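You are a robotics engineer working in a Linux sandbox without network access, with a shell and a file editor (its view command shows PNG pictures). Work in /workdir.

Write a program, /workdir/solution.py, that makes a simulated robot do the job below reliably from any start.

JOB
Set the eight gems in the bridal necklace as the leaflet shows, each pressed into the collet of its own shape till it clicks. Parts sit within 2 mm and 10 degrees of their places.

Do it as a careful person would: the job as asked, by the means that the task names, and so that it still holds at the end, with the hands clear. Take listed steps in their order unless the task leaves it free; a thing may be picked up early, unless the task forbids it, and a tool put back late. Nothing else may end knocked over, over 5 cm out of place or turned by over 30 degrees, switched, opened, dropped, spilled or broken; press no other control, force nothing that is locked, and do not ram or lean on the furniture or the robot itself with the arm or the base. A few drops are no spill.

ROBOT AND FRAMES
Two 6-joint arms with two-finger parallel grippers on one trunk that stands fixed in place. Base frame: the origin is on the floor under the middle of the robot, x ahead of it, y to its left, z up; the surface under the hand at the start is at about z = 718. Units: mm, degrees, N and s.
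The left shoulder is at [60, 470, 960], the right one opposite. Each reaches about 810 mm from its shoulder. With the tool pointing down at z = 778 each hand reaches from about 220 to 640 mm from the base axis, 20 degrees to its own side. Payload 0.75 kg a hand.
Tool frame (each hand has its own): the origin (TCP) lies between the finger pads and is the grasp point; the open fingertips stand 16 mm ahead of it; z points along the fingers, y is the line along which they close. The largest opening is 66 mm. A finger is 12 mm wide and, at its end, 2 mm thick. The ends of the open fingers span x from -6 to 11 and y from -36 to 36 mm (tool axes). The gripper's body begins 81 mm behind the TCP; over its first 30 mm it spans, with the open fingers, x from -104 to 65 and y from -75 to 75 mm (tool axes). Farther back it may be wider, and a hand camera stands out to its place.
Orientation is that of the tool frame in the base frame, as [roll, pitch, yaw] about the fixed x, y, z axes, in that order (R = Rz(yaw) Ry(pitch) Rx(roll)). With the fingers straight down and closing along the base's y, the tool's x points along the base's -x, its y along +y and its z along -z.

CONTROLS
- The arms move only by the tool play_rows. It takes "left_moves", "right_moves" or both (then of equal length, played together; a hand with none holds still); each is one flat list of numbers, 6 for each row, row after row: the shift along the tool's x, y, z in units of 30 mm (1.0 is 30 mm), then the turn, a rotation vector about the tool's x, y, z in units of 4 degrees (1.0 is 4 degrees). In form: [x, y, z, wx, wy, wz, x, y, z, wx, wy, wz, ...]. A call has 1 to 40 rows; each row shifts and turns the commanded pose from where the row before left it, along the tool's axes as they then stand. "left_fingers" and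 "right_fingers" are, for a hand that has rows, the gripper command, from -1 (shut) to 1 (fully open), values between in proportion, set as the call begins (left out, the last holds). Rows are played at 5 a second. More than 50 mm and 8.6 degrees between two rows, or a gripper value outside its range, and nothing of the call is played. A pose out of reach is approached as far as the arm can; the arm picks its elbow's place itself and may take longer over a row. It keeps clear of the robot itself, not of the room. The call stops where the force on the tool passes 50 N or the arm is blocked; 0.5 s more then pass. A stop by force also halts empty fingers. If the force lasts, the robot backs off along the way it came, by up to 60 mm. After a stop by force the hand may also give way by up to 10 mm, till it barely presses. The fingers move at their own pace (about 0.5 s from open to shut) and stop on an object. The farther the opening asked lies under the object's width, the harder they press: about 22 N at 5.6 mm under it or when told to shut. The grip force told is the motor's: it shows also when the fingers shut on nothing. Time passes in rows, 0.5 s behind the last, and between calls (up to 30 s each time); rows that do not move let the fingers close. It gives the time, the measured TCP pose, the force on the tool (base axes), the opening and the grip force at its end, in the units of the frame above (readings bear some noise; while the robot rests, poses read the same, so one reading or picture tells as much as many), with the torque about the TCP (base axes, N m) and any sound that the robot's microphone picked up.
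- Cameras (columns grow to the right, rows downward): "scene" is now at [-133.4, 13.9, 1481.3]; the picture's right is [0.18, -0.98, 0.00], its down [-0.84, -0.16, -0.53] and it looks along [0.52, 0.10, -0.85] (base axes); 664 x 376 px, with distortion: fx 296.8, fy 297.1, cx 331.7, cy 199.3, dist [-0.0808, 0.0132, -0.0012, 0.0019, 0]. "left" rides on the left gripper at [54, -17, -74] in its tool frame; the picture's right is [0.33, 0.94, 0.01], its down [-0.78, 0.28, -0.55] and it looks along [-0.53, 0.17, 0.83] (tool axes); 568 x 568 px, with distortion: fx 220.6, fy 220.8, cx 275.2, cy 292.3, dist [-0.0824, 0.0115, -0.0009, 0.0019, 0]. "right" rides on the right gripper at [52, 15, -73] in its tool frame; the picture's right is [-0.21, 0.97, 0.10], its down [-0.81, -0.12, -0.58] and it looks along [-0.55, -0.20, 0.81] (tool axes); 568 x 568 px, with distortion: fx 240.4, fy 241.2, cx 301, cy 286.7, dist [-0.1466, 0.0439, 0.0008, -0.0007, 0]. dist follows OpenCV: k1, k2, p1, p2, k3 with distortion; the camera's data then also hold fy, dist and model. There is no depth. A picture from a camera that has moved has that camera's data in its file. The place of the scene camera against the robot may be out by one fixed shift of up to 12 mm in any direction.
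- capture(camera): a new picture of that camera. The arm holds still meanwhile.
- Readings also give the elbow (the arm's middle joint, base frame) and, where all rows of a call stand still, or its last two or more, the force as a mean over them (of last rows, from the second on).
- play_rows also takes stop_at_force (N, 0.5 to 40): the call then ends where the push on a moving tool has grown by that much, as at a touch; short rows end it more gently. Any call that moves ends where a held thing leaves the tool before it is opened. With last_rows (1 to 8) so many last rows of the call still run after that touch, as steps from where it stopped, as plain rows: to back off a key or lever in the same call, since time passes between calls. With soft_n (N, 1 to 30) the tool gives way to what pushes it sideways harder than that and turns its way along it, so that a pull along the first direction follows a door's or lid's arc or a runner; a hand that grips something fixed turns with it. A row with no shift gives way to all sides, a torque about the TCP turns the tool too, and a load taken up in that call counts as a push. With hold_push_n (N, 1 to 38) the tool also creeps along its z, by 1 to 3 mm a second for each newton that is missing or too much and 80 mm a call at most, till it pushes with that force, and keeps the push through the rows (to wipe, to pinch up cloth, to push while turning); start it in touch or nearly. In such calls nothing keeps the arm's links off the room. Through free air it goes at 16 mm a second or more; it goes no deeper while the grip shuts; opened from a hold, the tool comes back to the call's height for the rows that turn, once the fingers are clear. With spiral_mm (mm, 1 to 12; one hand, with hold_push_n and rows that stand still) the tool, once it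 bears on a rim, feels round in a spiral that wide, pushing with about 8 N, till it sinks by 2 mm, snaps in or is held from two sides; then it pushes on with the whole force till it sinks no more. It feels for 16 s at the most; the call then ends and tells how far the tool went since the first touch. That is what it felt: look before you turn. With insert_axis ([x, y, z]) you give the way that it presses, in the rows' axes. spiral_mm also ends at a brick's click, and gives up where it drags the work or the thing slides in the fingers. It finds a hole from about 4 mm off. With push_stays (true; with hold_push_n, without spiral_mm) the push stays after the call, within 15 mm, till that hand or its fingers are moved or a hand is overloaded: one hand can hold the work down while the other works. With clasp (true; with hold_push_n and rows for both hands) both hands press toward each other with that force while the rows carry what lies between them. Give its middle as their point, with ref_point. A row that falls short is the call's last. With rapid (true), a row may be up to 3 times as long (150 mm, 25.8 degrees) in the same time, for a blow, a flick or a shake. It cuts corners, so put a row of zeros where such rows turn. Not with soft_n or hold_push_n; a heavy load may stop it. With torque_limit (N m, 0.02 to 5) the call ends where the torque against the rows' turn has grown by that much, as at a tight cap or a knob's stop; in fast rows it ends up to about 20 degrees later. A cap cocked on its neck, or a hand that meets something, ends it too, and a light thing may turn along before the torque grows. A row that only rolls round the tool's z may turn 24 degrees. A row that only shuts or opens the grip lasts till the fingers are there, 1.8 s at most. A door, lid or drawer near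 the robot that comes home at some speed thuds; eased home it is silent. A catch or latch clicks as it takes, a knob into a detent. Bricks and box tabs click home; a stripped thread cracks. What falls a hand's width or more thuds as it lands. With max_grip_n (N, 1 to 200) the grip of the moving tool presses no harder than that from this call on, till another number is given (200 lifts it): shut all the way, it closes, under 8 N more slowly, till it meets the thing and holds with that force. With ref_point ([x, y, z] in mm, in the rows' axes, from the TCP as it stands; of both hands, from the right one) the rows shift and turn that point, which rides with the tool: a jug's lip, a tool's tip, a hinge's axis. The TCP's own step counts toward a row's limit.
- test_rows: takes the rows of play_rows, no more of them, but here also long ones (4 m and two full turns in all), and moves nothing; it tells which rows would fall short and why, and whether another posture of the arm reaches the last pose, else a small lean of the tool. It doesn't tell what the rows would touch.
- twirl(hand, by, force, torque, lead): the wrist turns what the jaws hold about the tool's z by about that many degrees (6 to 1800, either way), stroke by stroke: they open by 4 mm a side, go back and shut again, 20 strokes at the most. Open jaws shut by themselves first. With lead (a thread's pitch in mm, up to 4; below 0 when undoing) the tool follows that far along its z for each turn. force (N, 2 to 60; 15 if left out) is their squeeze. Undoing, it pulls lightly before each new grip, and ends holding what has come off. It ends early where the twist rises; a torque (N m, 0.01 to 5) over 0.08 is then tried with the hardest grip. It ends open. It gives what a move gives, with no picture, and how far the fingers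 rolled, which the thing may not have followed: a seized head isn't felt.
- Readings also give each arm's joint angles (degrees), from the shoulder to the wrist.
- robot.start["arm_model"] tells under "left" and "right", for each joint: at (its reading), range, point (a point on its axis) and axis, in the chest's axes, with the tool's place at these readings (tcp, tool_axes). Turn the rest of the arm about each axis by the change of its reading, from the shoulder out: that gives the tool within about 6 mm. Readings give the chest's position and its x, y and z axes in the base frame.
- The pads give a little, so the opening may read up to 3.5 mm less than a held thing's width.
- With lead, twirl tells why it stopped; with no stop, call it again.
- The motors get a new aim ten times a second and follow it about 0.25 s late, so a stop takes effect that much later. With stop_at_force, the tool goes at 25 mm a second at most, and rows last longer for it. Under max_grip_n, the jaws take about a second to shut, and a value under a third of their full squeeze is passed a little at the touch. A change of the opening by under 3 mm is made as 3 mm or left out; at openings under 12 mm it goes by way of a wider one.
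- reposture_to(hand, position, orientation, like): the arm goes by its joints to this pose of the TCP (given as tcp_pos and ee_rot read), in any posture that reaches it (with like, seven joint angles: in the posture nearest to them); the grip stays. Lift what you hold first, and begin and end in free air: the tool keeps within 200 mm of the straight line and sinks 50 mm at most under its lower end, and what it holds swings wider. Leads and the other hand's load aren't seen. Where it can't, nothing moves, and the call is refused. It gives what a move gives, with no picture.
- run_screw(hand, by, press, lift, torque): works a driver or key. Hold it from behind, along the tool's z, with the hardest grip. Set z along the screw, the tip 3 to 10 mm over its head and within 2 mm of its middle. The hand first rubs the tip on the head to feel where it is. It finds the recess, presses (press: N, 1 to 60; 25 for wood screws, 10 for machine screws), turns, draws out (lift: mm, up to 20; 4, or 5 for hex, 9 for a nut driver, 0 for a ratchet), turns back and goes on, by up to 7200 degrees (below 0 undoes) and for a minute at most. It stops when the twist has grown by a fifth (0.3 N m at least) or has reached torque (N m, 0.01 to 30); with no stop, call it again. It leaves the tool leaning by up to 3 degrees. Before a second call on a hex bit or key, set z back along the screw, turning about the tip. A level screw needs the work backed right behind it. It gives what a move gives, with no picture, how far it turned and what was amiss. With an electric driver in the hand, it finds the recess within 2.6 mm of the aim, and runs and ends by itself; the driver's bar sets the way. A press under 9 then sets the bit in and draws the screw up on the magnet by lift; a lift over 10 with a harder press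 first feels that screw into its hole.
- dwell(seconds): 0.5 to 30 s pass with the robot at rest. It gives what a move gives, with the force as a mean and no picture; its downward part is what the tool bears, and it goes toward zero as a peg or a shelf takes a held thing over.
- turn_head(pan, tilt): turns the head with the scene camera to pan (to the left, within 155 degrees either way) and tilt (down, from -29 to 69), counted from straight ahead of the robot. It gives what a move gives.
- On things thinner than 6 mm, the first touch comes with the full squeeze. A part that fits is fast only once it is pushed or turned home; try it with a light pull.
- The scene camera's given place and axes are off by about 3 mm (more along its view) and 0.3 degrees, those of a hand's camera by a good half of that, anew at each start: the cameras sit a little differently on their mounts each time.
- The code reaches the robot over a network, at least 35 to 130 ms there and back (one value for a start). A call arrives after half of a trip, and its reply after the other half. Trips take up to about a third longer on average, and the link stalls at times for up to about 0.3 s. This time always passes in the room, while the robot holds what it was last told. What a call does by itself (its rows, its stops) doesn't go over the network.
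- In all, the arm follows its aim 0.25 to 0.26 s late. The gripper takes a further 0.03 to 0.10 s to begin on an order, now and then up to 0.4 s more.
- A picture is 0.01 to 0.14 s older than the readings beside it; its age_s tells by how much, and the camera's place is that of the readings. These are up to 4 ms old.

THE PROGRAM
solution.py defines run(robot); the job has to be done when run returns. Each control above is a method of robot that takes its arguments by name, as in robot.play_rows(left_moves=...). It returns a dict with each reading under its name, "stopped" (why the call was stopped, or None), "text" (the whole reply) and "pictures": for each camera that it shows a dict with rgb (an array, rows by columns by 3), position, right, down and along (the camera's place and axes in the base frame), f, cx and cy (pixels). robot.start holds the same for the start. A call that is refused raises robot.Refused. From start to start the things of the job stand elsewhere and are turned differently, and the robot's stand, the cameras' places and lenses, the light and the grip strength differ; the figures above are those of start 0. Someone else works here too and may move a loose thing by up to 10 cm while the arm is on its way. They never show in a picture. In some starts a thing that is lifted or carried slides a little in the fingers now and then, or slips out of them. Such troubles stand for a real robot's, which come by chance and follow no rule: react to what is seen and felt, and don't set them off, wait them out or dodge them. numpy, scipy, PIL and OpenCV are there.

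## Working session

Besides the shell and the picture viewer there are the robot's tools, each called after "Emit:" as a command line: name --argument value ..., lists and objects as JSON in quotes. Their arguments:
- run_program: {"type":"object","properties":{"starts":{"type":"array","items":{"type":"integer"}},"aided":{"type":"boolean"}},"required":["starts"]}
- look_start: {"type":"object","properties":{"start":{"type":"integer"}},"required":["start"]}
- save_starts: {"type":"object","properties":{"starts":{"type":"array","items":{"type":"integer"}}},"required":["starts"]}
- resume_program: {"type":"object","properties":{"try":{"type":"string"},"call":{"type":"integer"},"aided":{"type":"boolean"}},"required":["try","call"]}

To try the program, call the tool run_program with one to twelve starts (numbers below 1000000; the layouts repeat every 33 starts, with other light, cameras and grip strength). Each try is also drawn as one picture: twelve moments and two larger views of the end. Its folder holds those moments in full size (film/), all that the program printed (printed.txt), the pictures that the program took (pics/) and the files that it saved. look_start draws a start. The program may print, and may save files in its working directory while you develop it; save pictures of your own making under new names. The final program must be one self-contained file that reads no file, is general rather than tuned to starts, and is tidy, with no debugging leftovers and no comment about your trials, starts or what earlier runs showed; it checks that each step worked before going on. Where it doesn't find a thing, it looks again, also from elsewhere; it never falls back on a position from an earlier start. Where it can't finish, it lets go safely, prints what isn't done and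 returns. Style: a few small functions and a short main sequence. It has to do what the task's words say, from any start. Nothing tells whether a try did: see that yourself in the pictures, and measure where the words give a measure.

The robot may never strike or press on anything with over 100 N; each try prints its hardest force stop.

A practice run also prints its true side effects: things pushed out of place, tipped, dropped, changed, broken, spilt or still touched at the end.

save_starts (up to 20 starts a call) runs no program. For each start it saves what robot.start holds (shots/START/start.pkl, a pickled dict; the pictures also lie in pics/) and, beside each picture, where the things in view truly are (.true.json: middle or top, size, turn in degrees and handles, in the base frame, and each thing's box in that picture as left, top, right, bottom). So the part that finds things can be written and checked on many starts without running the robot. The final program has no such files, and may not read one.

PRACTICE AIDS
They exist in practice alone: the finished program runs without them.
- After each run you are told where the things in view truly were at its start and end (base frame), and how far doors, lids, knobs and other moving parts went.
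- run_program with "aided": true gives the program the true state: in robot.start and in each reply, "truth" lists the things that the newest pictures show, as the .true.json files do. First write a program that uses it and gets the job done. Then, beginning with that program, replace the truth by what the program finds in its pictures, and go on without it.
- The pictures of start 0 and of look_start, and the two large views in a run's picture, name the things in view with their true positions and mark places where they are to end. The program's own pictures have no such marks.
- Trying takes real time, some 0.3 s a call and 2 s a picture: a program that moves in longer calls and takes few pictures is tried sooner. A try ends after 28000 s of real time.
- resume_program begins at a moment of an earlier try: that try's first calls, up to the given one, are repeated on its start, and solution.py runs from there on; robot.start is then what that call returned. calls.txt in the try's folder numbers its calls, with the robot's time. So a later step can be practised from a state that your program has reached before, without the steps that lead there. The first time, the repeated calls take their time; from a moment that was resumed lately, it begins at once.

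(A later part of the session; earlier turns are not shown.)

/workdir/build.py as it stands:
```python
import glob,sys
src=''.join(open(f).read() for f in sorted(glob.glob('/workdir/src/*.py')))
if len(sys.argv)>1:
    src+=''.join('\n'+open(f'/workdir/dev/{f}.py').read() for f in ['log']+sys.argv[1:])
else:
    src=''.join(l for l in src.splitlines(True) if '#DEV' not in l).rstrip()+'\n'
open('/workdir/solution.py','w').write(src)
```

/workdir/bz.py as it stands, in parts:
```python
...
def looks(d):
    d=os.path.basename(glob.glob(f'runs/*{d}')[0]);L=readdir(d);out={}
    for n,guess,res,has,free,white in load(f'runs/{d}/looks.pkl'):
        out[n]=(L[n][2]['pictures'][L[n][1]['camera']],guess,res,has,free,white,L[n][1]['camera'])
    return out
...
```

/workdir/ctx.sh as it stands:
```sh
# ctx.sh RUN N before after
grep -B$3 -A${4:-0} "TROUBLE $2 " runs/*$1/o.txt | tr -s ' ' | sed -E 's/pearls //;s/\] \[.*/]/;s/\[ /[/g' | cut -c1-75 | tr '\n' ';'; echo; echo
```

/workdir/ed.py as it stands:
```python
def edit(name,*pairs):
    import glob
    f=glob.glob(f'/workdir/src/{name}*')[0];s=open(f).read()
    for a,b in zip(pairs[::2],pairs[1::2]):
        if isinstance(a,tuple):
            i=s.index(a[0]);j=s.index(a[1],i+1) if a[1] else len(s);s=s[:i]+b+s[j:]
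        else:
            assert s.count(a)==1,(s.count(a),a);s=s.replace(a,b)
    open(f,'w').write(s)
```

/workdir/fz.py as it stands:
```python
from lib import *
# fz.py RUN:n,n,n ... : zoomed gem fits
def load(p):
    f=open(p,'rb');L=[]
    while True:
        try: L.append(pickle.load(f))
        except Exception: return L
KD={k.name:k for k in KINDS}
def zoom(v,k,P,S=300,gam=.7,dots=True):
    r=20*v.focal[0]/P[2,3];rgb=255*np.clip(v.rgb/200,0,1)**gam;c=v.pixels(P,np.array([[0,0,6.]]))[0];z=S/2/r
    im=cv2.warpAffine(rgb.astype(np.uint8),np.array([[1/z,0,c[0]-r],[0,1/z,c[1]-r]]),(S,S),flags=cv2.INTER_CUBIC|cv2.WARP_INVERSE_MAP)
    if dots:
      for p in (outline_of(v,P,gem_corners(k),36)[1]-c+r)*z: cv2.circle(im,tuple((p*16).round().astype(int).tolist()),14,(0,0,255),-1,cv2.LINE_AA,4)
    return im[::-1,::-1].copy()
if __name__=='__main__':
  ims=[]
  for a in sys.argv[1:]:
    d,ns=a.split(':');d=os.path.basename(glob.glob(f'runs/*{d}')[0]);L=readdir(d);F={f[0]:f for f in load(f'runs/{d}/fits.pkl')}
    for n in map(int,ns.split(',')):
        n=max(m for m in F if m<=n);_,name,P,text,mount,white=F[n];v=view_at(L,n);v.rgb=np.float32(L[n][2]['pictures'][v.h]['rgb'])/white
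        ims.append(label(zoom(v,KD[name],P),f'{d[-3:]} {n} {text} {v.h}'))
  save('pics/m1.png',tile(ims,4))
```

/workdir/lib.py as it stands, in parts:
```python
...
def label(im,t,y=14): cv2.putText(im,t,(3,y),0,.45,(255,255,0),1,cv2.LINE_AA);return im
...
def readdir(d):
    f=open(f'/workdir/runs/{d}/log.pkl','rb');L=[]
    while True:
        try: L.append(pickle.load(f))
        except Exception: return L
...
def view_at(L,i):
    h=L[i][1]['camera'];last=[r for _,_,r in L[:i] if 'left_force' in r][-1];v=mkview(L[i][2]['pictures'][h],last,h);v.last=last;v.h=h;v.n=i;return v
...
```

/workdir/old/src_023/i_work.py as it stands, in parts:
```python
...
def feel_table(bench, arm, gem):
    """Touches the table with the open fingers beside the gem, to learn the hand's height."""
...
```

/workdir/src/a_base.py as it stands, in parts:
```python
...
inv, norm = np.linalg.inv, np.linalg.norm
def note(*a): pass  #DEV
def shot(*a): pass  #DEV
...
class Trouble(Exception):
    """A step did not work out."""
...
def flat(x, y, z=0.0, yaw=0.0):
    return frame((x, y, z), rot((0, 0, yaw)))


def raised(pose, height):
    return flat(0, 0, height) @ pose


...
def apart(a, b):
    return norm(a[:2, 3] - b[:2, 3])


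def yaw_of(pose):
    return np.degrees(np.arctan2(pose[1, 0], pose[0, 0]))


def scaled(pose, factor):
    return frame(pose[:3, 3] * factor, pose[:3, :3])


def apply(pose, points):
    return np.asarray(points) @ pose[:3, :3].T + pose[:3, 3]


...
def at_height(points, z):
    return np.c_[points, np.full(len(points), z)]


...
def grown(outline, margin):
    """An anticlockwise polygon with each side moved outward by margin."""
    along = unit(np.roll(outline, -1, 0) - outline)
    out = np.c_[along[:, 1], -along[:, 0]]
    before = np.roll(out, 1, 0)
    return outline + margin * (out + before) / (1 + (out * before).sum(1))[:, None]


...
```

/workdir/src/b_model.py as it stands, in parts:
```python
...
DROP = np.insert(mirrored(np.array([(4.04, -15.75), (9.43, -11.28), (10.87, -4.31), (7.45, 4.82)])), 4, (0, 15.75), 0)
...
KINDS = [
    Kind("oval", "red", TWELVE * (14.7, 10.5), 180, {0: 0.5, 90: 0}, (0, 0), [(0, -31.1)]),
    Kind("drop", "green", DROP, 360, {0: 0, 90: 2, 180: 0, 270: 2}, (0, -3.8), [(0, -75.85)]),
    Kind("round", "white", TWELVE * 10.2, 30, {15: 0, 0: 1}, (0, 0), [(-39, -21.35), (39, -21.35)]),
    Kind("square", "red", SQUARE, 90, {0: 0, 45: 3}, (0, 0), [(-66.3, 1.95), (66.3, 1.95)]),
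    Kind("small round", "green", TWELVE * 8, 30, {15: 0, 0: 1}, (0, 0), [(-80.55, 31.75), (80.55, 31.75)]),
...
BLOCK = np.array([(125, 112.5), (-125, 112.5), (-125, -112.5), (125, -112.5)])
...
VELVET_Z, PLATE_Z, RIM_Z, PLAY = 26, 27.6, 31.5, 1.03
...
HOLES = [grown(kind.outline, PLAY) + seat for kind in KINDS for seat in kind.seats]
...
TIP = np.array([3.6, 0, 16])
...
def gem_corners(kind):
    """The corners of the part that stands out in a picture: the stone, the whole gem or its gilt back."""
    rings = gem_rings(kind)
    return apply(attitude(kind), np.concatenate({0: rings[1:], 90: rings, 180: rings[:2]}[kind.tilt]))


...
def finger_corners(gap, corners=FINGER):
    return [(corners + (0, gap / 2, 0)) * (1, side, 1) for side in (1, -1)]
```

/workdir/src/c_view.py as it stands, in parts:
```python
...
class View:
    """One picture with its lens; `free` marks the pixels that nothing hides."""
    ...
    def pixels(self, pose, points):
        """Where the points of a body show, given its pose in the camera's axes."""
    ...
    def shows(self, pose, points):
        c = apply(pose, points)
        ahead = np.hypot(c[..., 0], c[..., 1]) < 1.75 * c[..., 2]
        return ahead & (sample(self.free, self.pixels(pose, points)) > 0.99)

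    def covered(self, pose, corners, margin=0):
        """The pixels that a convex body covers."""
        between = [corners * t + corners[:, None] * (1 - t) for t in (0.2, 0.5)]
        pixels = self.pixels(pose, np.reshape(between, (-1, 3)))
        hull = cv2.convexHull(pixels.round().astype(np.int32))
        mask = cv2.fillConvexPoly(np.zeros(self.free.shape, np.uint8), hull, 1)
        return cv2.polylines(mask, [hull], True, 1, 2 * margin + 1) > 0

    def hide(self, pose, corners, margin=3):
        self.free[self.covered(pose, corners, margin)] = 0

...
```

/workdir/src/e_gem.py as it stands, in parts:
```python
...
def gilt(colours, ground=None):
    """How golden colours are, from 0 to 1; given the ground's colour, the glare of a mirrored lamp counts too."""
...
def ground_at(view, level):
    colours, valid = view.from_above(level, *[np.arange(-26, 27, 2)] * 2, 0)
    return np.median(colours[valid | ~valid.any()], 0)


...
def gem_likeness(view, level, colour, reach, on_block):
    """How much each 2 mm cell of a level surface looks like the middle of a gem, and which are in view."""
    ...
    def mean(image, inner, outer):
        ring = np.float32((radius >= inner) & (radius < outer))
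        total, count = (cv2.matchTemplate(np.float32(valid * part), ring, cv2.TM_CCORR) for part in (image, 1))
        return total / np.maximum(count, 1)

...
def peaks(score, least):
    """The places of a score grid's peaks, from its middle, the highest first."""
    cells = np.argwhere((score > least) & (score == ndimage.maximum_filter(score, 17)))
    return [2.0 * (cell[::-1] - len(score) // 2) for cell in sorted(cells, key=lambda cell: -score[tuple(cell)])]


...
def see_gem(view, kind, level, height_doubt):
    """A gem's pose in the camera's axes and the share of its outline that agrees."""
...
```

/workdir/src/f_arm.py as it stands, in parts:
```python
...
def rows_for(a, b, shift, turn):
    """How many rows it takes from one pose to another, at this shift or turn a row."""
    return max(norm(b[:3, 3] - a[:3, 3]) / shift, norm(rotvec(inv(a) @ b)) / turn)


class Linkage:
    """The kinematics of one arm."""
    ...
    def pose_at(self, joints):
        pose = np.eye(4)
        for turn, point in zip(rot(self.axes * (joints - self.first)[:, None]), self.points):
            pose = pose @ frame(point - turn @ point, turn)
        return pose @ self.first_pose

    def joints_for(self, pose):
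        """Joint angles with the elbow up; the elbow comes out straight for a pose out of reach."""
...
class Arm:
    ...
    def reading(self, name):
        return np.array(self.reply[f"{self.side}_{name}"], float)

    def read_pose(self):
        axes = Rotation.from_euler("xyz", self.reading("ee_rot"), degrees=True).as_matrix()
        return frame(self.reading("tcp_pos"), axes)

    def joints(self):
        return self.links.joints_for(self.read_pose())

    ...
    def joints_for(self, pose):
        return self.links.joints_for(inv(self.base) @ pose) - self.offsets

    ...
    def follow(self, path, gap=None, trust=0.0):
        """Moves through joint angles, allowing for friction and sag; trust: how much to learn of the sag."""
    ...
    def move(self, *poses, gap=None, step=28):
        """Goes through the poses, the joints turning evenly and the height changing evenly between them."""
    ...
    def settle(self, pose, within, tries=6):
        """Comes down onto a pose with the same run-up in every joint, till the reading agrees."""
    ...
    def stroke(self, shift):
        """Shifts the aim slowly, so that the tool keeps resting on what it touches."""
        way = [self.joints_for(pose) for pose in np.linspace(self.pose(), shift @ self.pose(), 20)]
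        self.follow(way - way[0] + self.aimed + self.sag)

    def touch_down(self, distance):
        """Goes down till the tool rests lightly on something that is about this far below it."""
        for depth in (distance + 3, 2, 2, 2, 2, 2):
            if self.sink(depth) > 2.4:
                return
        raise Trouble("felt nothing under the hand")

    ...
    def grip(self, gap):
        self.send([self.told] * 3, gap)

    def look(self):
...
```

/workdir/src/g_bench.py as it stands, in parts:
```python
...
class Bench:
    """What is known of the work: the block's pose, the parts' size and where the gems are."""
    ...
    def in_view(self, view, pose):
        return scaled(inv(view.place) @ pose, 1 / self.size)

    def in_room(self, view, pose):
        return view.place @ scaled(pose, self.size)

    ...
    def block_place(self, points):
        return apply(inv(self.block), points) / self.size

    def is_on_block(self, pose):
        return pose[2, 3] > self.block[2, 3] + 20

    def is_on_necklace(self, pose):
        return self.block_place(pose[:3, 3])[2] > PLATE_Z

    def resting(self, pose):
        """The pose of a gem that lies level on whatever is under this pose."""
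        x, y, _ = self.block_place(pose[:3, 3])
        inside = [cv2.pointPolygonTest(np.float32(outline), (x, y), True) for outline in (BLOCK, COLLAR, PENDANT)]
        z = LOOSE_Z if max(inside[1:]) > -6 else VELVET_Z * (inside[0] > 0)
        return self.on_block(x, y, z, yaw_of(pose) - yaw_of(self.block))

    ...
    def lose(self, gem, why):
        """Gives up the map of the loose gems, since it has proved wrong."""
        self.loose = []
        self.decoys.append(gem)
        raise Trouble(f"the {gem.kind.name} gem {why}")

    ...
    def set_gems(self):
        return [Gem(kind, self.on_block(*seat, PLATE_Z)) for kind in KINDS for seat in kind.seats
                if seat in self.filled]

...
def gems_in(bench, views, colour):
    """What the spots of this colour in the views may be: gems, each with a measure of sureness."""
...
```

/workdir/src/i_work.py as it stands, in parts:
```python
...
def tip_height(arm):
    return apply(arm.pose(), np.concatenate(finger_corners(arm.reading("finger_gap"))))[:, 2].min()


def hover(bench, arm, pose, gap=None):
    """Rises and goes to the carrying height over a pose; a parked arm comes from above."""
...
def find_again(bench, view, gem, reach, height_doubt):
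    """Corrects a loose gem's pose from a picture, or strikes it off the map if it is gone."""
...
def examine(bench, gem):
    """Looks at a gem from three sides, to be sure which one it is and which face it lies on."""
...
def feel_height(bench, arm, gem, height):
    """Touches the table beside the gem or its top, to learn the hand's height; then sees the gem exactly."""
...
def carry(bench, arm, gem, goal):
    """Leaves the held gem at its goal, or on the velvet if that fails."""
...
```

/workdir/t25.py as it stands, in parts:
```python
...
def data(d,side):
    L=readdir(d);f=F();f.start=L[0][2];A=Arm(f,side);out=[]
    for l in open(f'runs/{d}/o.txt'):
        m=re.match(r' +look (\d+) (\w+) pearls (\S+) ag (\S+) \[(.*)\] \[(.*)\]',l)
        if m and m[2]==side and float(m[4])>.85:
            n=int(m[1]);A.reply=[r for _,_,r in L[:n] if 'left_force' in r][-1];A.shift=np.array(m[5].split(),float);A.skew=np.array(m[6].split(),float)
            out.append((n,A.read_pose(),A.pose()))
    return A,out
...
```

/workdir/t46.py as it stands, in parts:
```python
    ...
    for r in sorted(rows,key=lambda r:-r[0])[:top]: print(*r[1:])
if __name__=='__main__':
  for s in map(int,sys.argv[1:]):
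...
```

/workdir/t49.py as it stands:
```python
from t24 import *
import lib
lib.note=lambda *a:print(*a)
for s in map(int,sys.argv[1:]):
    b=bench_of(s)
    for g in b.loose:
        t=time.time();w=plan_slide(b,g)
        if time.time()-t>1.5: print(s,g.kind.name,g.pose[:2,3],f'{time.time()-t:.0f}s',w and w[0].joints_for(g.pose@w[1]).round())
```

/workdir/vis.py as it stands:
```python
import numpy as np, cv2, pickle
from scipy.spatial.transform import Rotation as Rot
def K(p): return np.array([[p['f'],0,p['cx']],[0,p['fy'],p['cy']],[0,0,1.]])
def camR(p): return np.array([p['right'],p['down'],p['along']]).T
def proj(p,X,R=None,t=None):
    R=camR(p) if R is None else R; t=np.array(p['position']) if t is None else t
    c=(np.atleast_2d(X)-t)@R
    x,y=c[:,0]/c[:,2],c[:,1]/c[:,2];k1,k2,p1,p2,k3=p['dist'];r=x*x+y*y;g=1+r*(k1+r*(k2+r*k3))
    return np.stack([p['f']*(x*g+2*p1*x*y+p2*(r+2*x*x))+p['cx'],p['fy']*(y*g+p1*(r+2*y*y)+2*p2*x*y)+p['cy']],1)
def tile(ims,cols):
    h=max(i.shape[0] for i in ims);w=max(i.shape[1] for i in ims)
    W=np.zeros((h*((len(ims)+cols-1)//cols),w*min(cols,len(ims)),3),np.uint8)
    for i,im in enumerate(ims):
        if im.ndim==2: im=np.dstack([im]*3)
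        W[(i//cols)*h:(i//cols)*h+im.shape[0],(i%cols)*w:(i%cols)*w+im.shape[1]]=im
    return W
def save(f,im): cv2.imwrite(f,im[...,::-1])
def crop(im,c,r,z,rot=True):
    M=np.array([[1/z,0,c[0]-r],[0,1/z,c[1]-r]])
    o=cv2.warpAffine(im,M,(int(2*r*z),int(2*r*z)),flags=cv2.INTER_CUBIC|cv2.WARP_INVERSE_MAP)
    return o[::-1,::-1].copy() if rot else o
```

```bash
cd /workdir && export OMP_NUM_THREADS=1; python - <<'E'
from ed import edit
edit('f_',('    def stroke','    def touch_down'),'''    def stroke(self, shift):
        """Shifts the tool slowly, bearing with a few newtons on what it has come down on."""
        start = raised(self.pose(), -8)
        way = np.array([self.joints_for(pose) for pose in np.linspace(start, shift @ start, 21)[1:]])
        self.follow(way - self.joints() + self.aimed + self.sag)

''','''        if trust and (abs(self.sag).max() > 3.5 or self.reading("force")[2] > 25):''',
'''        astray = rows_for(self.links.pose_at(self.aimed), self.read_pose(), 28, 5) > 1
        if trust and (astray or self.reading("force")[2] > 25):''')
edit('h_','''    points = apply(tool, np.concatenate([body, *finger_corners(gap, finger), [TIP]]))''',
'''    sight = np.linspace(inv(arm.mount)[:3, 3], TIP / 4, 15)
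    points = apply(tool, np.concatenate([body, *finger_corners(gap, finger), sight, [TIP]]))''',
'"""How far the hand stays from the other gems, the block, the table and what stands behind the work."""',
'"""How far the hand and its line of sight stay from gems, block, table and what stands behind the work."""')
edit('g_',('def likeness_on','def identify'),'''def confined(bench, view, level, colour):
    """The view of only where a loose gem may be: on the table or on the block's top, as the level is."""
    part = copy.copy(view)
    part.free = view.free.copy()
    part.hide(bench.in_view(view, bench.block), np.r_[at_height(BLOCK, 0), at_height(BLOCK, VELVET_Z - 2)], 2)
    if bench.is_on_block(level):
        part.free = view.free - part.free
    for gem in bench.set_gems():
        part.hide(bench.in_view(view, gem.pose), gem_corners(gem.kind))
    for hole in HOLES * (colour == "gold"):
        part.hide(bench.in_view(view, bench.block), at_height(grown(hole, 7), PLATE_Z))
    return part


def likeness_on(bench, view, level, colour, reach):
    part = confined(bench, view, level, colour)
    return gem_likeness(part, bench.in_view(view, level), colour, reach, bench.is_on_block(level))


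def see_gem_near(bench, view, kind, level, reach, height_doubt):
    """A gem near the origin of a level: how well its outline agrees, its likeness and its pose."""
    score = likeness_on(bench, view, level, kind.colour, reach)[0]
    part = view if bench.is_on_block(level) else confined(bench, view, level, kind.colour)
    fits = []
    for x, y in peaks(score, 0.2)[:3] + [(0, 0)]:
        pose, agreeing = see_gem(part, kind, bench.in_view(view, level) @ flat(x, y), height_doubt)
        fits.append((agreeing, score[int(y + reach) // 2, int(x + reach) // 2], bench.in_room(view, pose)))
    best = max(fits, key=lambda fit: fit[0] + fit[1] / 2)
    shot(view, kind, bench.in_view(view, best[2]), f"{best[0]:.2f} {best[1]:.2f}")  #DEV
    return best


''')
edit('a_','import itertools\n','import copy\nimport itertools\n')
edit('i_',('def feel_height','def pick'),'''def feel_table(bench, arm, gem):
    """Touches the table with the open fingers beside the gem, to learn the hand's height."""
    arm.settle(raised(gem.pose @ gem.grasp, 10), 2, tries=2)
    arm.touch_down(tip_height(arm) - gem.pose[2, 3])
    error = gem.pose[2, 3] - tip_height(arm)
    note("    touch", round(error, 1), arm.reading("force"))  #DEV
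    if abs(error) > 7:
        raise Trouble("the fingers did not come down beside the gem")
    arm.base = raised(arm.base, error - 0.4)
    find_again(bench, arm.look(), gem, 6, 0.3)


def close_in(bench, arm, gem):
    arm.move(raised(gem.pose @ gem.grasp, 16), step=15)
    find_again(bench, bench.look(arm), gem, 10, 2)


def slide(bench, gem, arm, touch, shift):
    """Draws a gem over the table with the shut fingertips on its top."""
    gem.grasp = touch
    hover(bench, arm, gem.pose @ touch, 40)
    find_again(bench, bench.look(arm), gem, 24, 2)
    close_in(bench, arm, gem)
    arm.grip(0)
    arm.settle(raised(gem.pose @ touch, 5), (1, 1, 2), tries=3)
    arm.touch_down(5)
    arm.stroke(shift)
    gem.pose = bench.resting(arm.pose() @ inv(touch))
    arm.move(raised(arm.pose(), 6), raised(arm.pose(), 18), step=8)


''','''    arm.move(raised(gem.pose @ gem.grasp, 16), step=15)
    find_again(bench, bench.look(arm), gem, 10, 2)
    if not''','''    close_in(bench, arm, gem)
    if not''','feel_height(bench, arm, gem, gem.pose[2, 3])\n','feel_table(bench, arm, gem)\n')
E
(python t49.py $(seq 0 16) > o1.txt & python t49.py $(seq 17 32) > o2.txt; wait); cat o1.txt o2.txt; python build.py none
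```

```text
  slide 17.5 6.6 ('left', array([-24.4 ,  54.81]))
4 round [631.  46.] 16s [ 35.  67.  47.  13.  25. -18.]
  slide inf 11.5 ('right', array([ 18.71, -88.03]))
10 square [661. -94.] 5s [32. 66. 49. -0. 23.  0.]
  slide inf 4.4 ('left', array([-7.84, 89.66]))
14 drop [596.  38.] 4s [ 35.  65.  52.  25.  29. -38.]
```

Emit:
run_program --starts '[4,142,113,146]' --aided true

```text
start 4: the program ran to its end; ended at 766 s after 429 calls; force stops 0; side effects: none; picture: runs/026_start4/film.png
truly, at the start (base frame, mm): oval gem middle [294.0, 245.0, 729.0], turned 151.0 degrees; drop gem middle [443.0, 213.0, 729.0], turned -98.0 degrees; round gem middle [562.0, 256.0, 729.0], turned 32.0 degrees; round gem middle [631.0, 46.0, 729.0], turned 107.0 degrees; square gem middle [498.0, -225.0, 729.0], turned -47.0 degrees; square gem middle [575.0, 179.0, 729.0], turned 31.0 degrees; small round gem middle [530.0, -141.0, 729.0], turned 88.0 degrees; necklace setting block middle [451.0, 64.0, 739.0], turned -81.0 degrees; scrap tray middle [449.0, 525.0, 737.0], turned -121.0 degrees
truly, at the end (base frame, mm): oval gem middle [420.0, 58.0, 757.0], turned 101.0 degrees; drop gem middle [376.0, 50.0, 757.0], turned -81.0 degrees; round gem middle [436.0, 21.0, 757.0], turned 130.0 degrees; square gem middle [463.0, -2.0, 757.0], turned 99.0 degrees; square gem middle [441.0, 128.0, 757.0], turned -81.0 degrees; small round gem middle [494.0, -11.0, 757.0], turned 158.0 degrees; scrap tray middle [449.0, 525.0, 737.0], turned -121.0 degrees; necklace setting block middle [450.0, 63.0, 739.0], turned -81.0 degrees
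All eight gems are set.

start 142: the program ran to its end; ended at 1063 s after 533 calls; force stops 0; side effects: none; picture: runs/026_start142/film.png
truly, at the start (base frame, mm): oval gem middle [476.0, 176.0, 728.0], turned -148.0 degrees; drop gem middle [536.0, 184.0, 728.0], turned 180.0 degrees; round gem middle [376.0, -198.0, 728.0], turned -11.0 degrees; round gem middle [434.0, -335.0, 728.0], turned 81.0 degrees; square gem middle [331.0, 94.0, 728.0], turned 33.0 degrees; square gem middle [661.0, -95.0, 728.0], turned -178.0 degrees; small round gem middle [659.0, -211.0, 728.0], turned 54.0 degrees; small round gem middle [522.0, -249.0, 728.0], turned 17.0 degrees; necklace setting block middle [496.0, -46.0, 738.0], turned -78.0 degrees
truly, at the end (base frame, mm): oval gem middle [474.0, -47.0, 758.0], turned -79.0 degrees; drop gem middle [427.0, -56.0, 758.0], turned -79.0 degrees; round gem middle [476.0, -4.0, 758.0], turned 102.0 degrees; round gem middle [492.0, -86.0, 758.0], turned -169.0 degrees; square gem middle [522.0, -109.0, 758.0], turned 100.0 degrees; square gem middle [495.0, 29.0, 758.0], turned -168.0 degrees; small round gem middle [556.0, -118.0, 758.0], turned 100.0 degrees; small round gem middle [523.0, 50.0, 758.0], turned -17.0 degrees; scrap tray middle [425.0, 465.0, 734.0], turned -64.0 degrees; stained dial middle [344.0, 678.0, 760.0], turned -78.0 degrees; onyx clock case middle [337.0, 677.0, 755.0], turned -78.0 degrees
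All eight gems are set.

start 113: the program ran to its end; ended at 995 s after 512 calls; force stops 0; side effects: none; picture: runs/026_start113/film.png
truly, at the start (base frame, mm): oval gem middle [450.0, 295.0, 719.0], turned -30.0 degrees; drop gem middle [595.0, 38.0, 719.0], turned -160.0 degrees; round gem middle [606.0, -163.0, 719.0], turned -76.0 degrees; round gem middle [608.0, -58.0, 719.0], turned -74.0 degrees; square gem middle [413.0, -220.0, 719.0], turned -158.0 degrees; square gem middle [376.0, 191.0, 719.0], turned 131.0 degrees; small round gem middle [570.0, -238.0, 719.0], turned 76.0 degrees; small round gem middle [475.0, 191.0, 719.0], turned 65.0 degrees; necklace setting block middle [451.0, -39.0, 729.0], turned -85.0 degrees; leaflet middle [770.0, -117.0, 844.0], turned -82.0 degrees
truly, at the end (base frame, mm): oval gem middle [417.0, -44.0, 748.0], turned 98.0 degrees; drop gem middle [370.0, -48.0, 748.0], turned -85.0 degrees; round gem middle [423.0, -2.0, 748.0], turned 5.0 degrees; round gem middle [430.0, -84.0, 748.0], turned -87.0 degrees; square gem middle [457.0, -110.0, 748.0], turned 3.0 degrees; square gem middle [446.0, 29.0, 748.0], turned 4.0 degrees; small round gem middle [490.0, -123.0, 748.0], turned 98.0 degrees; small round gem middle [476.0, 46.0, 748.0], turned 1.0 degrees; scrap tray middle [436.0, 473.0, 725.0], turned -65.0 degrees; knurled dome nut middle [322.0, 715.0, 779.0], turned -51.0 degrees; minute hand middle [337.0, 728.0, 768.0], turned -51.0 degrees; hour hand middle [331.0, 722.0, 759.0], turned -51.0 degrees; knurled ring nut middle [322.0, 715.0, 750.0], turned -51.0 degrees; stained dial middle [322.0, 715.0, 751.0], turned -51.0 degrees; onyx clock case middle [317.0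, 711.0, 745.0], turned -51.0 degrees
All eight gems are set.

start 146: the program ran to its end; ended at 760 s after 399 calls; force stops 0; side effects: none; picture: runs/026_start146/film.png
truly, at the start (base frame, mm): oval gem middle [450.0, 295.0, 719.0], turned -30.0 degrees; drop gem middle [595.0, 38.0, 719.0], turned -160.0 degrees; round gem middle [606.0, -163.0, 719.0], turned -76.0 degrees; square gem middle [413.0, -220.0, 719.0], turned -158.0 degrees; square gem middle [376.0, 191.0, 719.0], turned 131.0 degrees; small round gem middle [570.0, -238.0, 719.0], turned 76.0 degrees; small round gem middle [475.0, 191.0, 719.0], turned 65.0 degrees; necklace setting block middle [451.0, -39.0, 729.0], turned -85.0 degrees
truly, at the end (base frame, mm): oval gem middle [418.0, -41.0, 748.0], turned 94.0 degrees; drop gem middle [371.0, -45.0, 748.0], turned -86.0 degrees; round gem middle [431.0, -81.0, 748.0], turned -56.0 degrees; round gem middle [425.0, 0.0, 748.0], turned 36.0 degrees; square gem middle [458.0, -108.0, 748.0], turned 4.0 degrees; square gem middle [447.0, 31.0, 748.0], turned 3.0 degrees; small round gem middle [490.0, -121.0, 748.0], turned -118.0 degrees; small round gem middle [477.0, 48.0, 748.0], turned -57.0 degrees; scrap tray middle [436.0, 473.0, 725.0], turned -65.0 degrees; stained dial middle [322.0, 715.0, 751.0], turned -51.0 degrees; onyx clock case middle [317.0, 711.0, 745.0], turned -51.0 degrees
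All eight gems are set.
```

```bash
cd /workdir && cp -r src old/src_026; cat > tr.sh <<'E'
# troubles, slides, exams of a run
for d in runs/$1_start*; do echo "${d#runs/}: $(grep -E "TROUBLE|slide|EXAM|MOVED|DROP|Traceback" $d/o.txt | tr -s ' ' | sed -E 's/TROUBLE /T/;s/ the / /g;s/ gem / /;s/\(.[lr].*//;s/does not go into its collet/NOGO/;s/ \[[0-9. ]*\]$//' | cut -c1-60 | tr '\n' ';')"; done
E
chmod +x tr.sh; ./tr.sh 026
```

```text
026_start113: T46 oval is not where it was;EXAM 70 oval 0 0.9; slide 15.1 3.8 ;T176 drop NOGO;EXAM 182 drop 0 0.98;T227 right arm stopped: stopped in row 6 (right hand): held ;EXAM 233 round 0 0.0;T233 round is not what lies there;EXAM 275 round 180 0.83;EXAM 301 round 90 0.77;EXAM 329 round 0 0.9;
026_start142: T70 left arm stopped: stopped in row 7 (left hand): held thi;EXAM 78 oval 0 0.92; BLOCK MOVED 224 [501.22 -42.11 724.2 ] -80; slide inf 10.7 ;T251 square is not where it was;EXAM 273 square 0 0.97; slide 10.3 7.3 ;T285 square is not where it was;EXAM 309 square 0 0.96;T352 square NOGO;EXAM 359 square 0 0.93;
026_start146:  slide 15.4 3.8 ;T124 a pose is out of right arm's reach;EXAM 129 round 0 0.76;T133 round is not where it was;EXAM 175 round 0 0.82; slide 9.2 4.8 ;
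026_start4:  slide 12.6 7.0 ;T170 round is not where it was;EXAM 192 round 0 0.95; BLOCK MOVED 295 [449.3 55.61 731.14] -80; BLOCK MOVED 306 [446.27 63.07 731.14] -80;T330 small round did not click;EXAM 336 small round 0 0.73;
```

```bash
cd /workdir && cat > t51.py <<'E'
from lib import *
for d in sys.argv[1:]:
  L=readdir(d);print(d)
  for side in('left','right'):
    K=Linkage(L[0][2],side)
    for i,(n,k,r) in enumerate(L):
        m=np.reshape(k.get(side+'_moves',[]),(-1,6))
        if len(m)==20 and np.median(norm(m[:,:3],axis=1))<.2:
            a,b=(np.array(L[j][2][side+'_tcp_pos']) for j in(i-1,i))
            tr=[min([np.array(t['centre'][:2]) for t in r['truth'] if 'gem' in t['name']],key=lambda c:norm(c-(a+b)[:2]/2)) for r in ([r for n,k,r in L[:i] if n=='capture'][-1],[r for n,k,r in L[i:] if n=='capture'][0])];print(' ',i,'tool',(b-a).round(1),L[i-1][2][side+'_force'],r[side+'_force'],'gem',tr[0],tr[1]-tr[0])
E
python t51.py 026_start4 026_start142 026_start113 026_start146; ./ctx.sh 026_start4 330 42
```

```text
026_start4
  167 tool [ 9.1 90.  -8.7] [-13.9, 12.5, 7.2] [15.7, -10.7, -7.8] gem [631.  46.] [ 9. 37.]
026_start142
  281 tool [ 14.6 -92.2  -7.6] [-12.4, -5.3, 7.0] [16.0, 3.7, -9.9] gem [ 659. -211.] [0. 0.]
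026_start113
  131 tool [-8.3 90.6 -8.6] [-11.2, 8.5, 7.5] [12.3, -5.7, -6.8] gem [595.  38.] [-5. 67.]
026_start146
  84 tool [-8.7 86.  -0.6] [-12.0, 7.6, 7.4] [10.3, -5.9, -3.4] gem [595.  38.] [-8. 84.]
  126 tool [ 1.3 -3.3 -2. ] [16.5, 11.6, -6.4] [5.1, 4.4, -6.0] gem [608. -58.] [0. 0.]
 look 284 right 0.56 ag 0.96 True [-0.2 0.2 -0.3]; settle [-0.78 -1.06 -1.98]; settle [-0.59 0.35 -0.58]; top 1.0; push 7 [-5.7 -7. 13.1]; push 14 [-2.6 -4.3 19.1]; push 21 [5.1 1.6 26.7];SET square 291 538.5; plan small round 2.9 right 15 28 30 (80.55, 31.75, 27.6, 60); look 293 right 0.48 ag 0.82 True [-1.3 0.5 1. ]; found 293 1.00 0.96 [-1.18 0.47 -0. ] -5.0; BLOCK MOVED 295 [449.3 55.61 731.14] -80; look 295 right 0.28 ag 0.75 True [0.8 -0.7 -6.6]; found 295 1.00 0.95 [1.2 0.12 -0.03] -5.3; settle [1.24 0.23 0.67]; touch 6.3 [-10.4 -7.1 10. ]; found 301 1.00 0.94 [-0.35 -0.3 -0.01] 2.3; settle [0.37 0.13 0.06]; grip -1.0 33.3; held 304 0.96 [1.16 0.83] -1.3 [-2.47 -0.7 20.24]; BLOCK MOVED 306 [446.27 63.07 731.14] -80; look 306 right 0.72 ag 0.95 True [-0.1 0.1 1.3]; settle [1.59 -1.22 -2. ]; settle [1.28 -0.33 -1.1 ]; look 309 right 0.69 ag 0.98 True [-0.1 -0.2 0. ]; settle [1.07 1.06 2.04]; settle [-0.03 1.35 0.54]; settle [2.28 -0.23 0.65]; settle [0.08 0.05 -0.66]; look 315 right 0.61 ag 0.95 True [-0.1 -0.1 0.2]; down 315 sm r 27.6 [-0.3 0.3 2.3] 0 False; look 319 right 0.74 ag 0.98 True [0.2 -0.1 -0.5]; settle [-1.34 -0.02 -1.88]; settle [-1.63 -1.13 -1.98]; settle [-0.43 -0.82 -1.98]; settle [-0.14 0.38 -1.08]; top 0.8; push 7 [3.2 1.8 14.4]; push 14 [-10.5 -10.8 21.2]; push 21 [-12.3 -12.4 26.8]; push 28 [-12.3 -12.6 32.9]; push 32 [-7.2 -9. 36.5];TROUBLE 330 the small round gem did not click;
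Traceback (most recent call last):
  File "/workdir/t51.py", line 9, in <module>
    a,b=(np.array(L[j][2][side+'_tcp_pos']) for j in(i-1,i))
    ^^^
  File "/workdir/t51.py", line 9, in <genexpr>
    a,b=(np.array(L[j][2][side+'_tcp_pos']) for j in(i-1,i))
                  ~~~~~~~^^^^^^^^^^^^^^^^^
KeyError: 'right_tcp_pos'
```

```bash
cd /workdir && export OMP_NUM_THREADS=1; grep -E "gem oval" runs/023_start142/o.txt | tr -s ' ' | head; ./ctx.sh 023_start142 130 3; cat > gz.py <<'E'
from lib import *
# gz.py RUN a-b name : crops round a gem by its true box
run,ns,name=sys.argv[1:4];a,b=map(int,ns.split('-'));L=readdir(os.path.basename(glob.glob(f'runs/*{run}')[0]));ims=[]
for i,(n,k,r) in enumerate(L):
    if n=='capture' and a<=i<=b:
        for t in r['truth']:
            if t['name']==name+' gem' and (len(sys.argv)<5 or norm(np.array(t['centre'][:2])-eval(sys.argv[4]))<20):
                bx=t['box'] if 'box' in t else t[[q for q in t if 'box' in q][0]]
                if isinstance(bx,dict): bx=bx[k['camera']]
                c=np.array([bx[0]+bx[2],bx[1]+bx[3]])/2;rr=max(bx[2]-bx[0],bx[3]-bx[1],20)*1.1
                ims.append(label(cv2.resize(crop(np.array(r['pictures'][k['camera']]['rgb']),c,rr,80/rr,False),(160,160)),str(i)))
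save('pics/m1.png',tile(ims[:24],8))
E
python gz.py 023_start142 69-130 oval
```

```text
 gem oval 0 [480. 169. 725.] [1.5 1.55 0.98 4. 0. ]
 gem oval 0 [663. -97. 725.] [0.78 1.6 0.7 3. 0. ]
 gem oval 0 [337. 88. 725.] [0.28 0.84 0.58 2. 0. ]
 gem oval 0 [661. -99. 725.] [0.99 1.57 0.79 3. 0. ]
 gem oval 0 [337. 92. 725.] [0.25 0.82 0.55 2. 0. ]
 gem oval 0 [661. -99. 725.] [0.99 1.57 0.79 3. 0. ]
 gem oval 0 [337. 92. 725.] [0.25 0.82 0.55 2. 0. ]
 gem oval 0 [661. -97. 725.] [1.48 2.66 0.75 5. 0. ]
 gem oval 0 [340. 90. 725.] [0.68 1.95 0.59 4. 0. ]
 gem oval 0 [661. -97. 725.] [1.48 2.66 0.75 5. 0. ]
 plan oval 6.5 left 0 44 180 (-60, -80, 26, 180); look 130 left 0.50 ag 1.00 True [1.2 0.1 1.5]; found 130 0.39 0.00 [1.32 0.75 -0. ] -3.7;TROUBLE 130 the oval gem is not where it was;
Traceback (most recent call last):
  File "/workdir/gz.py", line 8, in <module>
    bx=t['box'] if 'box' in t else t[[q for q in t if 'box' in q][0]]
                                     ~~~~~~~~~~~~~~~~~~~~~~~~~~~~^^^
IndexError: list index out of range
```

View /workdir/pics/m1.png

```text
The path /workdir/pics/m1.png does not exist. Please provide a valid path.
```

```bash
cd /workdir && export OMP_NUM_THREADS=1; python - <<'E'
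from lib import *
L=readdir('023_start142');print([t for t in L[130][2]['truth'] if 'oval' in t['name']])
E
grep -E "gem oval 180" runs/023_start142/o.txt | tr -s ' ' | head -5
```

```text
[{'name': 'oval gem', 'centre': [456.0, 132.0, 728.0], 'size': [31.0, 22.0, 13.0], 'yaw': 143.0, 'tilt': 180, 'foot_top_z': [721.0, 734.0]}]
 gem oval 180 [460. 126. 725.] [0.15 1.46 0.32 7. 0. ]
 gem oval 180 [460. 126. 725.] [ 0.13 1.67 0.27 10. 0. ]
 gem oval 180 [460. 126. 725.] [ 0.05 1.36 0.32 11. 0. ]
```

```bash
cd /workdir && export OMP_NUM_THREADS=1; cat > gz.py <<'E'
from lib import *
# gz.py RUN a-b x,y,z ... : crops round a point (program frame)
ims=[]
for run,ns,p in zip(*[iter(sys.argv[1:])]*3):
  a,b=map(int,ns.split('-'));d=os.path.basename(glob.glob(f'runs/*{run}')[0]);L=readdir(d);p=np.array(eval(p),float)
  for i,(n,k,r) in enumerate(L):
    if n=='capture' and a<=i<=b:
        v=View(r['pictures'][k['camera']]);P=inv(v.read)
        if v.shows(P,p[None])[0]:
            c=v.pixels(P,p[None])[0];rr=38*v.focal[0]/apply(P,p)[2]
            ims.append(label(cv2.resize(crop(np.array(r['pictures'][k['camera']]['rgb']),c,rr,80/rr,False),(160,160)),str(i)))
save('pics/m1.png',tile(ims[-32:],8))
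E
python gz.py 023_start142 61-130 456,132,728
```

```text
(no output)
```

View /workdir/pics/m1.png

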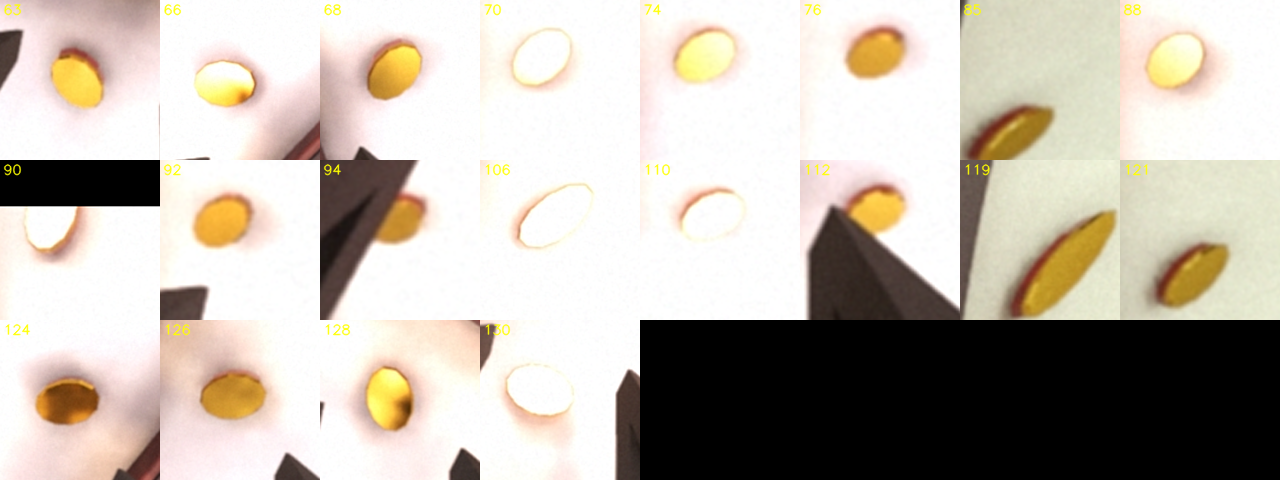

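```bash
cd /workdir && export OMP_NUM_THREADS=1; python - <<'E'
from ed import edit
edit('e_','np.clip((22 - abs(hue - 37)) / 8, 0, 1)','np.clip((27 - abs(hue - 42)) / 8, 0, 1)')
edit('g_','''        self.pressed = False  # in vain, where it lies now
''','''        self.pressed = False  # in vain, where it lies now
        self.in_doubt = False  # whether it needs a closer look
''','''        self.in_doubt = False  # whether the gem in work may have tumbled
''','',
'''    gold_on_gold = kind.colour == "gold" and bench.is_on_necklace(gem.pose)
    return 0 if gold_on_gold else np.average(shares, weights=sharp), gem
''','''    if kind.colour != "gold":
        return np.average(shares, weights=sharp), gem
    undazzled = sharp * (shares + 0.05)
    return 0 if bench.is_on_necklace(gem.pose) else np.average(shares, weights=undazzled), gem
''','''            gem.info =''','''            gem.in_doubt = agreeing < 0.8 or height > 0
            gem.info =''',
'gem.kind, gem.pose, bench.in_doubt = seen.kind, seen.pose, False','x') if 0 else None
edit('g_','''        self.pressed = False  # in vain, where it lies now
''','''        self.pressed = False  # in vain, where it lies now
        self.in_doubt = False  # whether it needs a closer look
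''','''        self.in_doubt = False  # whether the gem in work may have tumbled
''','',
'''    gold_on_gold = kind.colour == "gold" and bench.is_on_necklace(gem.pose)
    return 0 if gold_on_gold else np.average(shares, weights=sharp), gem
''','''    if kind.colour != "gold":
        return np.average(shares, weights=sharp), gem
    undazzled = sharp * (shares + 0.05)
    return 0 if bench.is_on_necklace(gem.pose) else np.average(shares, weights=undazzled), gem
''','''            gem.info =''','''            gem.in_doubt = agreeing < 0.8 or height > 0
            gem.info =''')
edit('i_','gem.kind, gem.pose, bench.in_doubt = seen.kind, seen.pose, False','gem.kind, gem.pose = seen.kind, seen.pose',
'''@ gem.grasp
        bench.in_doubt = True
''','''@ gem.grasp
''','''            bench.in_doubt = True
''','',
'''    if bench.in_doubt or gem.kind.tilt:
        examine(bench, gem)
''','''    if gem.in_doubt or gem.kind.tilt:
        examine(bench, gem)
    gem.in_doubt = True  # till this step has worked
''','''        carry(bench, arm, gem, goal)
''','''        carry(bench, arm, gem, goal)
        gem.in_doubt = goal.purpose != "rest"
''',
'''"""Corrects a loose gem's pose from a picture, or strikes it off the map if it is gone."""''','''"""Corrects a loose gem's pose from a picture; a gilt back may be lost in glare."""''',
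'''    if agreeing + likeness / 2 < 0.6:
        bench.lose(gem, "is not where it was")
    gem.pose = bench.resting(flat(*pose[:3, 3], yaw_of(gem.pose) + turn))
''','''    if agreeing + likeness / 2 > 0.6:
        gem.pose = bench.resting(flat(*pose[:3, 3], yaw_of(gem.pose) + turn))
    elif gem.kind.colour != "gold":
        raise Trouble(f"the {gem.kind.name} gem is not where it was")
''')
E
cat > sv.py <<'E'
from lib import *
import lib
class Fake:
    def __init__(s,st): s.start=st
def loadall(p):
    f=open(p,'rb');o=[]
    while True:
        try: o.append(pickle.load(f))
        except EOFError: return o
def state(run,a,b):
    d=os.path.basename(glob.glob(f'runs/*{run}')[0]);L=readdir(d);B=Bench(Fake(L[0][2]));o=open(f'runs/{d}/o.txt').read()
    x=[float(v) for v in re.search(r'block \[(.*?)\]',o)[1].split()];B.block=flat(*x);B.size=np.mean([float(v) for v in re.findall(r'size \w+ \S+ (\S+)',o)])
    last=None
    for l in o.splitlines():
        if ' plan ' in l: last=eval(l[l.index('('):].replace('np.float64',''))
        if l.startswith('SET') and int(l.split()[-2])<a: B.filled.append(last[:2])
    V=[]
    for n,g,res,hb,free,white in loadall(f'runs/{d}/looks.pkl'):
        if a<=n<=b:
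            v=View(L[n][2]['pictures'][L[n][1]['camera']]);v.rgb/=white;w=view_at(L,n);v.free=w.free;v.n=n;v.has_block=hb;v.place=B.block@inv(scaled(res,B.size));V.append(v)
    T={(t['name'][:-4],*t['centre'][:3],t['tilt']) for n,k,r in L[a:b+1] for t in r.get('truth',[]) if 'gem' in t['name']}
    return B,V,T
if __name__=='__main__':
  lib.note=lambda *a:None
  for arg in sys.argv[1:]:
    run,r=arg.split(':');B,V,T=state(run,*map(int,r.split('-')));t=time.time()
    found=[e for c in('red','green','white','gold') for e in gems_in(B,V,c)];print(arg,len(V),f'{time.time()-t:.0f}s')
    for t in T:
        if any(apart(g.pose,flat(*t[1:3]))<12 for g in B.set_gems()): continue
        near=sorted([e for e in found if apart(e[1].pose,flat(*t[1:3]))<22],key=lambda e:-e[0])
        if t[4]>5 or t[3]>B.block[2,3]+15 or not near or near[0][0]<.5: print('  true',t,[(g.kind.name[:2],g.kind.tilt,round(s,2),np.round(g.info[:3],2)) for s,g in near[:2]])
    print('  false',[(g.kind.name[:2],g.kind.tilt,B.block_place(g.pose[:3,3]).round(),round(s,2)) for s,g in sorted(found,key=lambda e:-e[0]) if s>.05 and all(apart(g.pose,flat(*t[1:3]))>22 for t in T)][:4])
E
python sv.py 023_start142:69-85 023_start142:69-103 023_start7:68-84 2>&1 | sed 's/np.float64//g;s/array//g' > o1.txt & python sv.py 023_start100:283-299 023_start100:485-501 023_start100:132-148 2>&1 | sed 's/np.float64//g;s/array//g'; wait; cat o1.txt
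```

```text
023_start100:283-299 8 7s
  true ('square', 490.0, 99.0, 758.0, 90) [('sq', 0, (0.01), ([2.06, 0.28, 4.  ])), ('sm', 0, (0.0), ([0.75, 0.  , 4.  ]))]
  false []
023_start100:485-501 8 7s
  true ('square', 363.0, 226.0, 756.0, 90) [('sm', 180, (0.03), ([0.74, 0.52, 3.  ])), ('sq', 0, (0.01), ([1.17, 0.31, 3.  ]))]
  false []
023_start100:132-148 8 8s
  false []
023_start142:69-85 8 11s
  true ('oval', 456.0, 132.0, 728.0, 180) [('ov', 180, (0.51), ([1.02, 0.7 , 4.  ])), ('sm', 180, (0.36), ([1.02, 0.6 , 4.  ]))]
  false []
023_start142:69-103 16 19s
  true ('oval', 456.0, 132.0, 728.0, 180) [('ov', 180, (1.11), ([2.05, 0.74, 7.  ])), ('sm', 180, (0.53), ([2.05, 0.51, 7.  ]))]
  false []
023_start7:68-84 8 11s
  true ('oval', 498.0, 149.0, 734.0, 0) [('ov', 0, (0.28), ([0.31, 0.95, 5.  ])), ('sq', 0, (0.16), ([0.31, 0.71, 5.  ]))]
  false []
```

```bash
cd /workdir && export OMP_NUM_THREADS=1; ./ctx.sh 023_start100 131 6; python fz.py 023_start100:128,129,130,131 026_start146:133 026_start113:46
```

```text
 found 126 0.86 0.89 [-0.57 1.99 -0.03] 12.0; plan round 0.6 left 15 0 60 (-39, -21.35, 27.6, 90); look 129 left 0.00 ag 0.00 False [0. 0. 0.]; found 129 0.59 0.58 [-3.13 -1.32 -0.96] -9.7; look 131 left 0.00 ag 0.00 False [0. 0. 0.]; found 131 0.41 0.38 [-1.52 -0.23 -0.38] -10.9;TROUBLE 131 the round gem is not where it was;
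```

View /workdir/pics/m1.png

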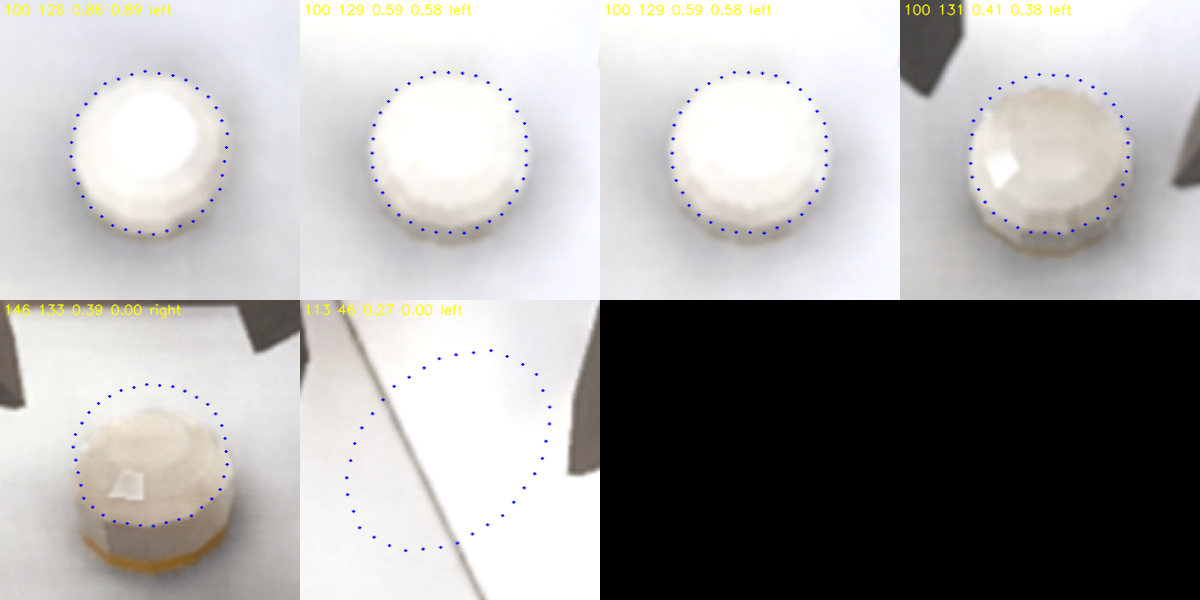

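```bash
cd /workdir && export OMP_NUM_THREADS=1; cat > t52.py <<'E'
from sv import *
C=[]
for d in sorted(glob.glob('runs/02[0346]_start*')+glob.glob('runs/01[6-9]_start*')):
    if not os.path.exists(d+'/fits.pkl'): continue
    F=[f for f in loadall(d+'/fits.pkl') if f[1]=='round'];o=open(d+'/o.txt').read();N=set(map(int,re.findall(r'(?:found|held) (\d+)',o)))
    L=readdir(os.path.basename(d))
    for n,name,P,text,mount,white in F:
        if n not in N: continue
        v=view_at(L,n);v.rgb/=white
        if ground_at(v,P)[1]<90 or gilt(v.rgb)[v.covered(P,gem_corners(KINDS[2]))].mean()>.25: continue
        v.rgb=v.rgb.astype(np.float16);v.free=v.free>0;v.last=None
        C.append((d[5:],n,P,text,v))
pickle.dump(C,open('/tmp/round.pkl','wb'))
for h in(0,1):
    a=np.array([float(c[3].lstrip('h').split()[0]) for c in C if c[3].startswith('h')==h]);print(len(a),np.percentile(a,[0,2,5,10,25,50]))
E
python t52.py; cat > t53.py <<'E'
from sv import *
import lib
C=pickle.load(open('/tmp/round.pkl','rb'));K=KINDS[2]
def mk(a,b):
    def t(view,kind,level):
        r,g,bl=np.moveaxis(16*np.sqrt(view.rgb+5),-1,0);w=r-bl
        return a*bl+b*(w-2*np.maximum(w-22,0))
    return t
opts={'blue':mk(1,0),'warm':mk(0,3),'mix2':mk(1,2),'mix4':mk(1,4),'dark':mk(-.3,3)}
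R=[]
for d,n,P,text,v in C:
    if text[0]=='h': continue
    v.rgb=np.float32(v.rgb);v.free=np.float32(v.free);row=[]
    for k,f in opts.items():
        lib.tinted=f;Q,a=see_gem(v,K,P,.3);row.append((a,*(inv(P)@Q)[:2,3]))
    R.append(row)
R=np.array(R);pickle.dump(R,open('/tmp/r.pkl','wb'))
for i,k in enumerate(opts):
    g=R[:,0,0]>.9;print(k,np.percentile(R[:,i,0],[0,2,5,10,25,50]),'shift',np.percentile(norm(R[g,i,1:],axis=1),[50,90,100]),'best of',np.percentile(R[:,[0,i],0].max(1),[0,2,5,10,25]))
E
python t53.py
```

```text
228 [0.   0.   0.21 0.41 0.72 0.88]
78 [0.29 0.34 0.4  0.54 0.61 0.78]
blue [0.   0.   0.19 0.41 0.73 0.89] shift [0.01 0.03 0.19] best of [0.   0.   0.19 0.41 0.73]
warm [0.   0.   0.26 0.42 0.58 0.72] shift [0.77 1.85 7.34] best of [0.   0.   0.31 0.7  0.83]
mix2 [0.   0.   0.26 0.65 0.84 0.94] shift [0.03 0.1  0.22] best of [0.   0.   0.28 0.65 0.84]
mix4 [0.   0.   0.33 0.7  0.84 0.93] shift [0.07 0.2  0.57] best of [0.   0.   0.33 0.75 0.88]
dark [0.   0.   0.28 0.36 0.44 0.61] shift [1.21 5.32 7.76] best of [0.   0.   0.31 0.68 0.81]
```

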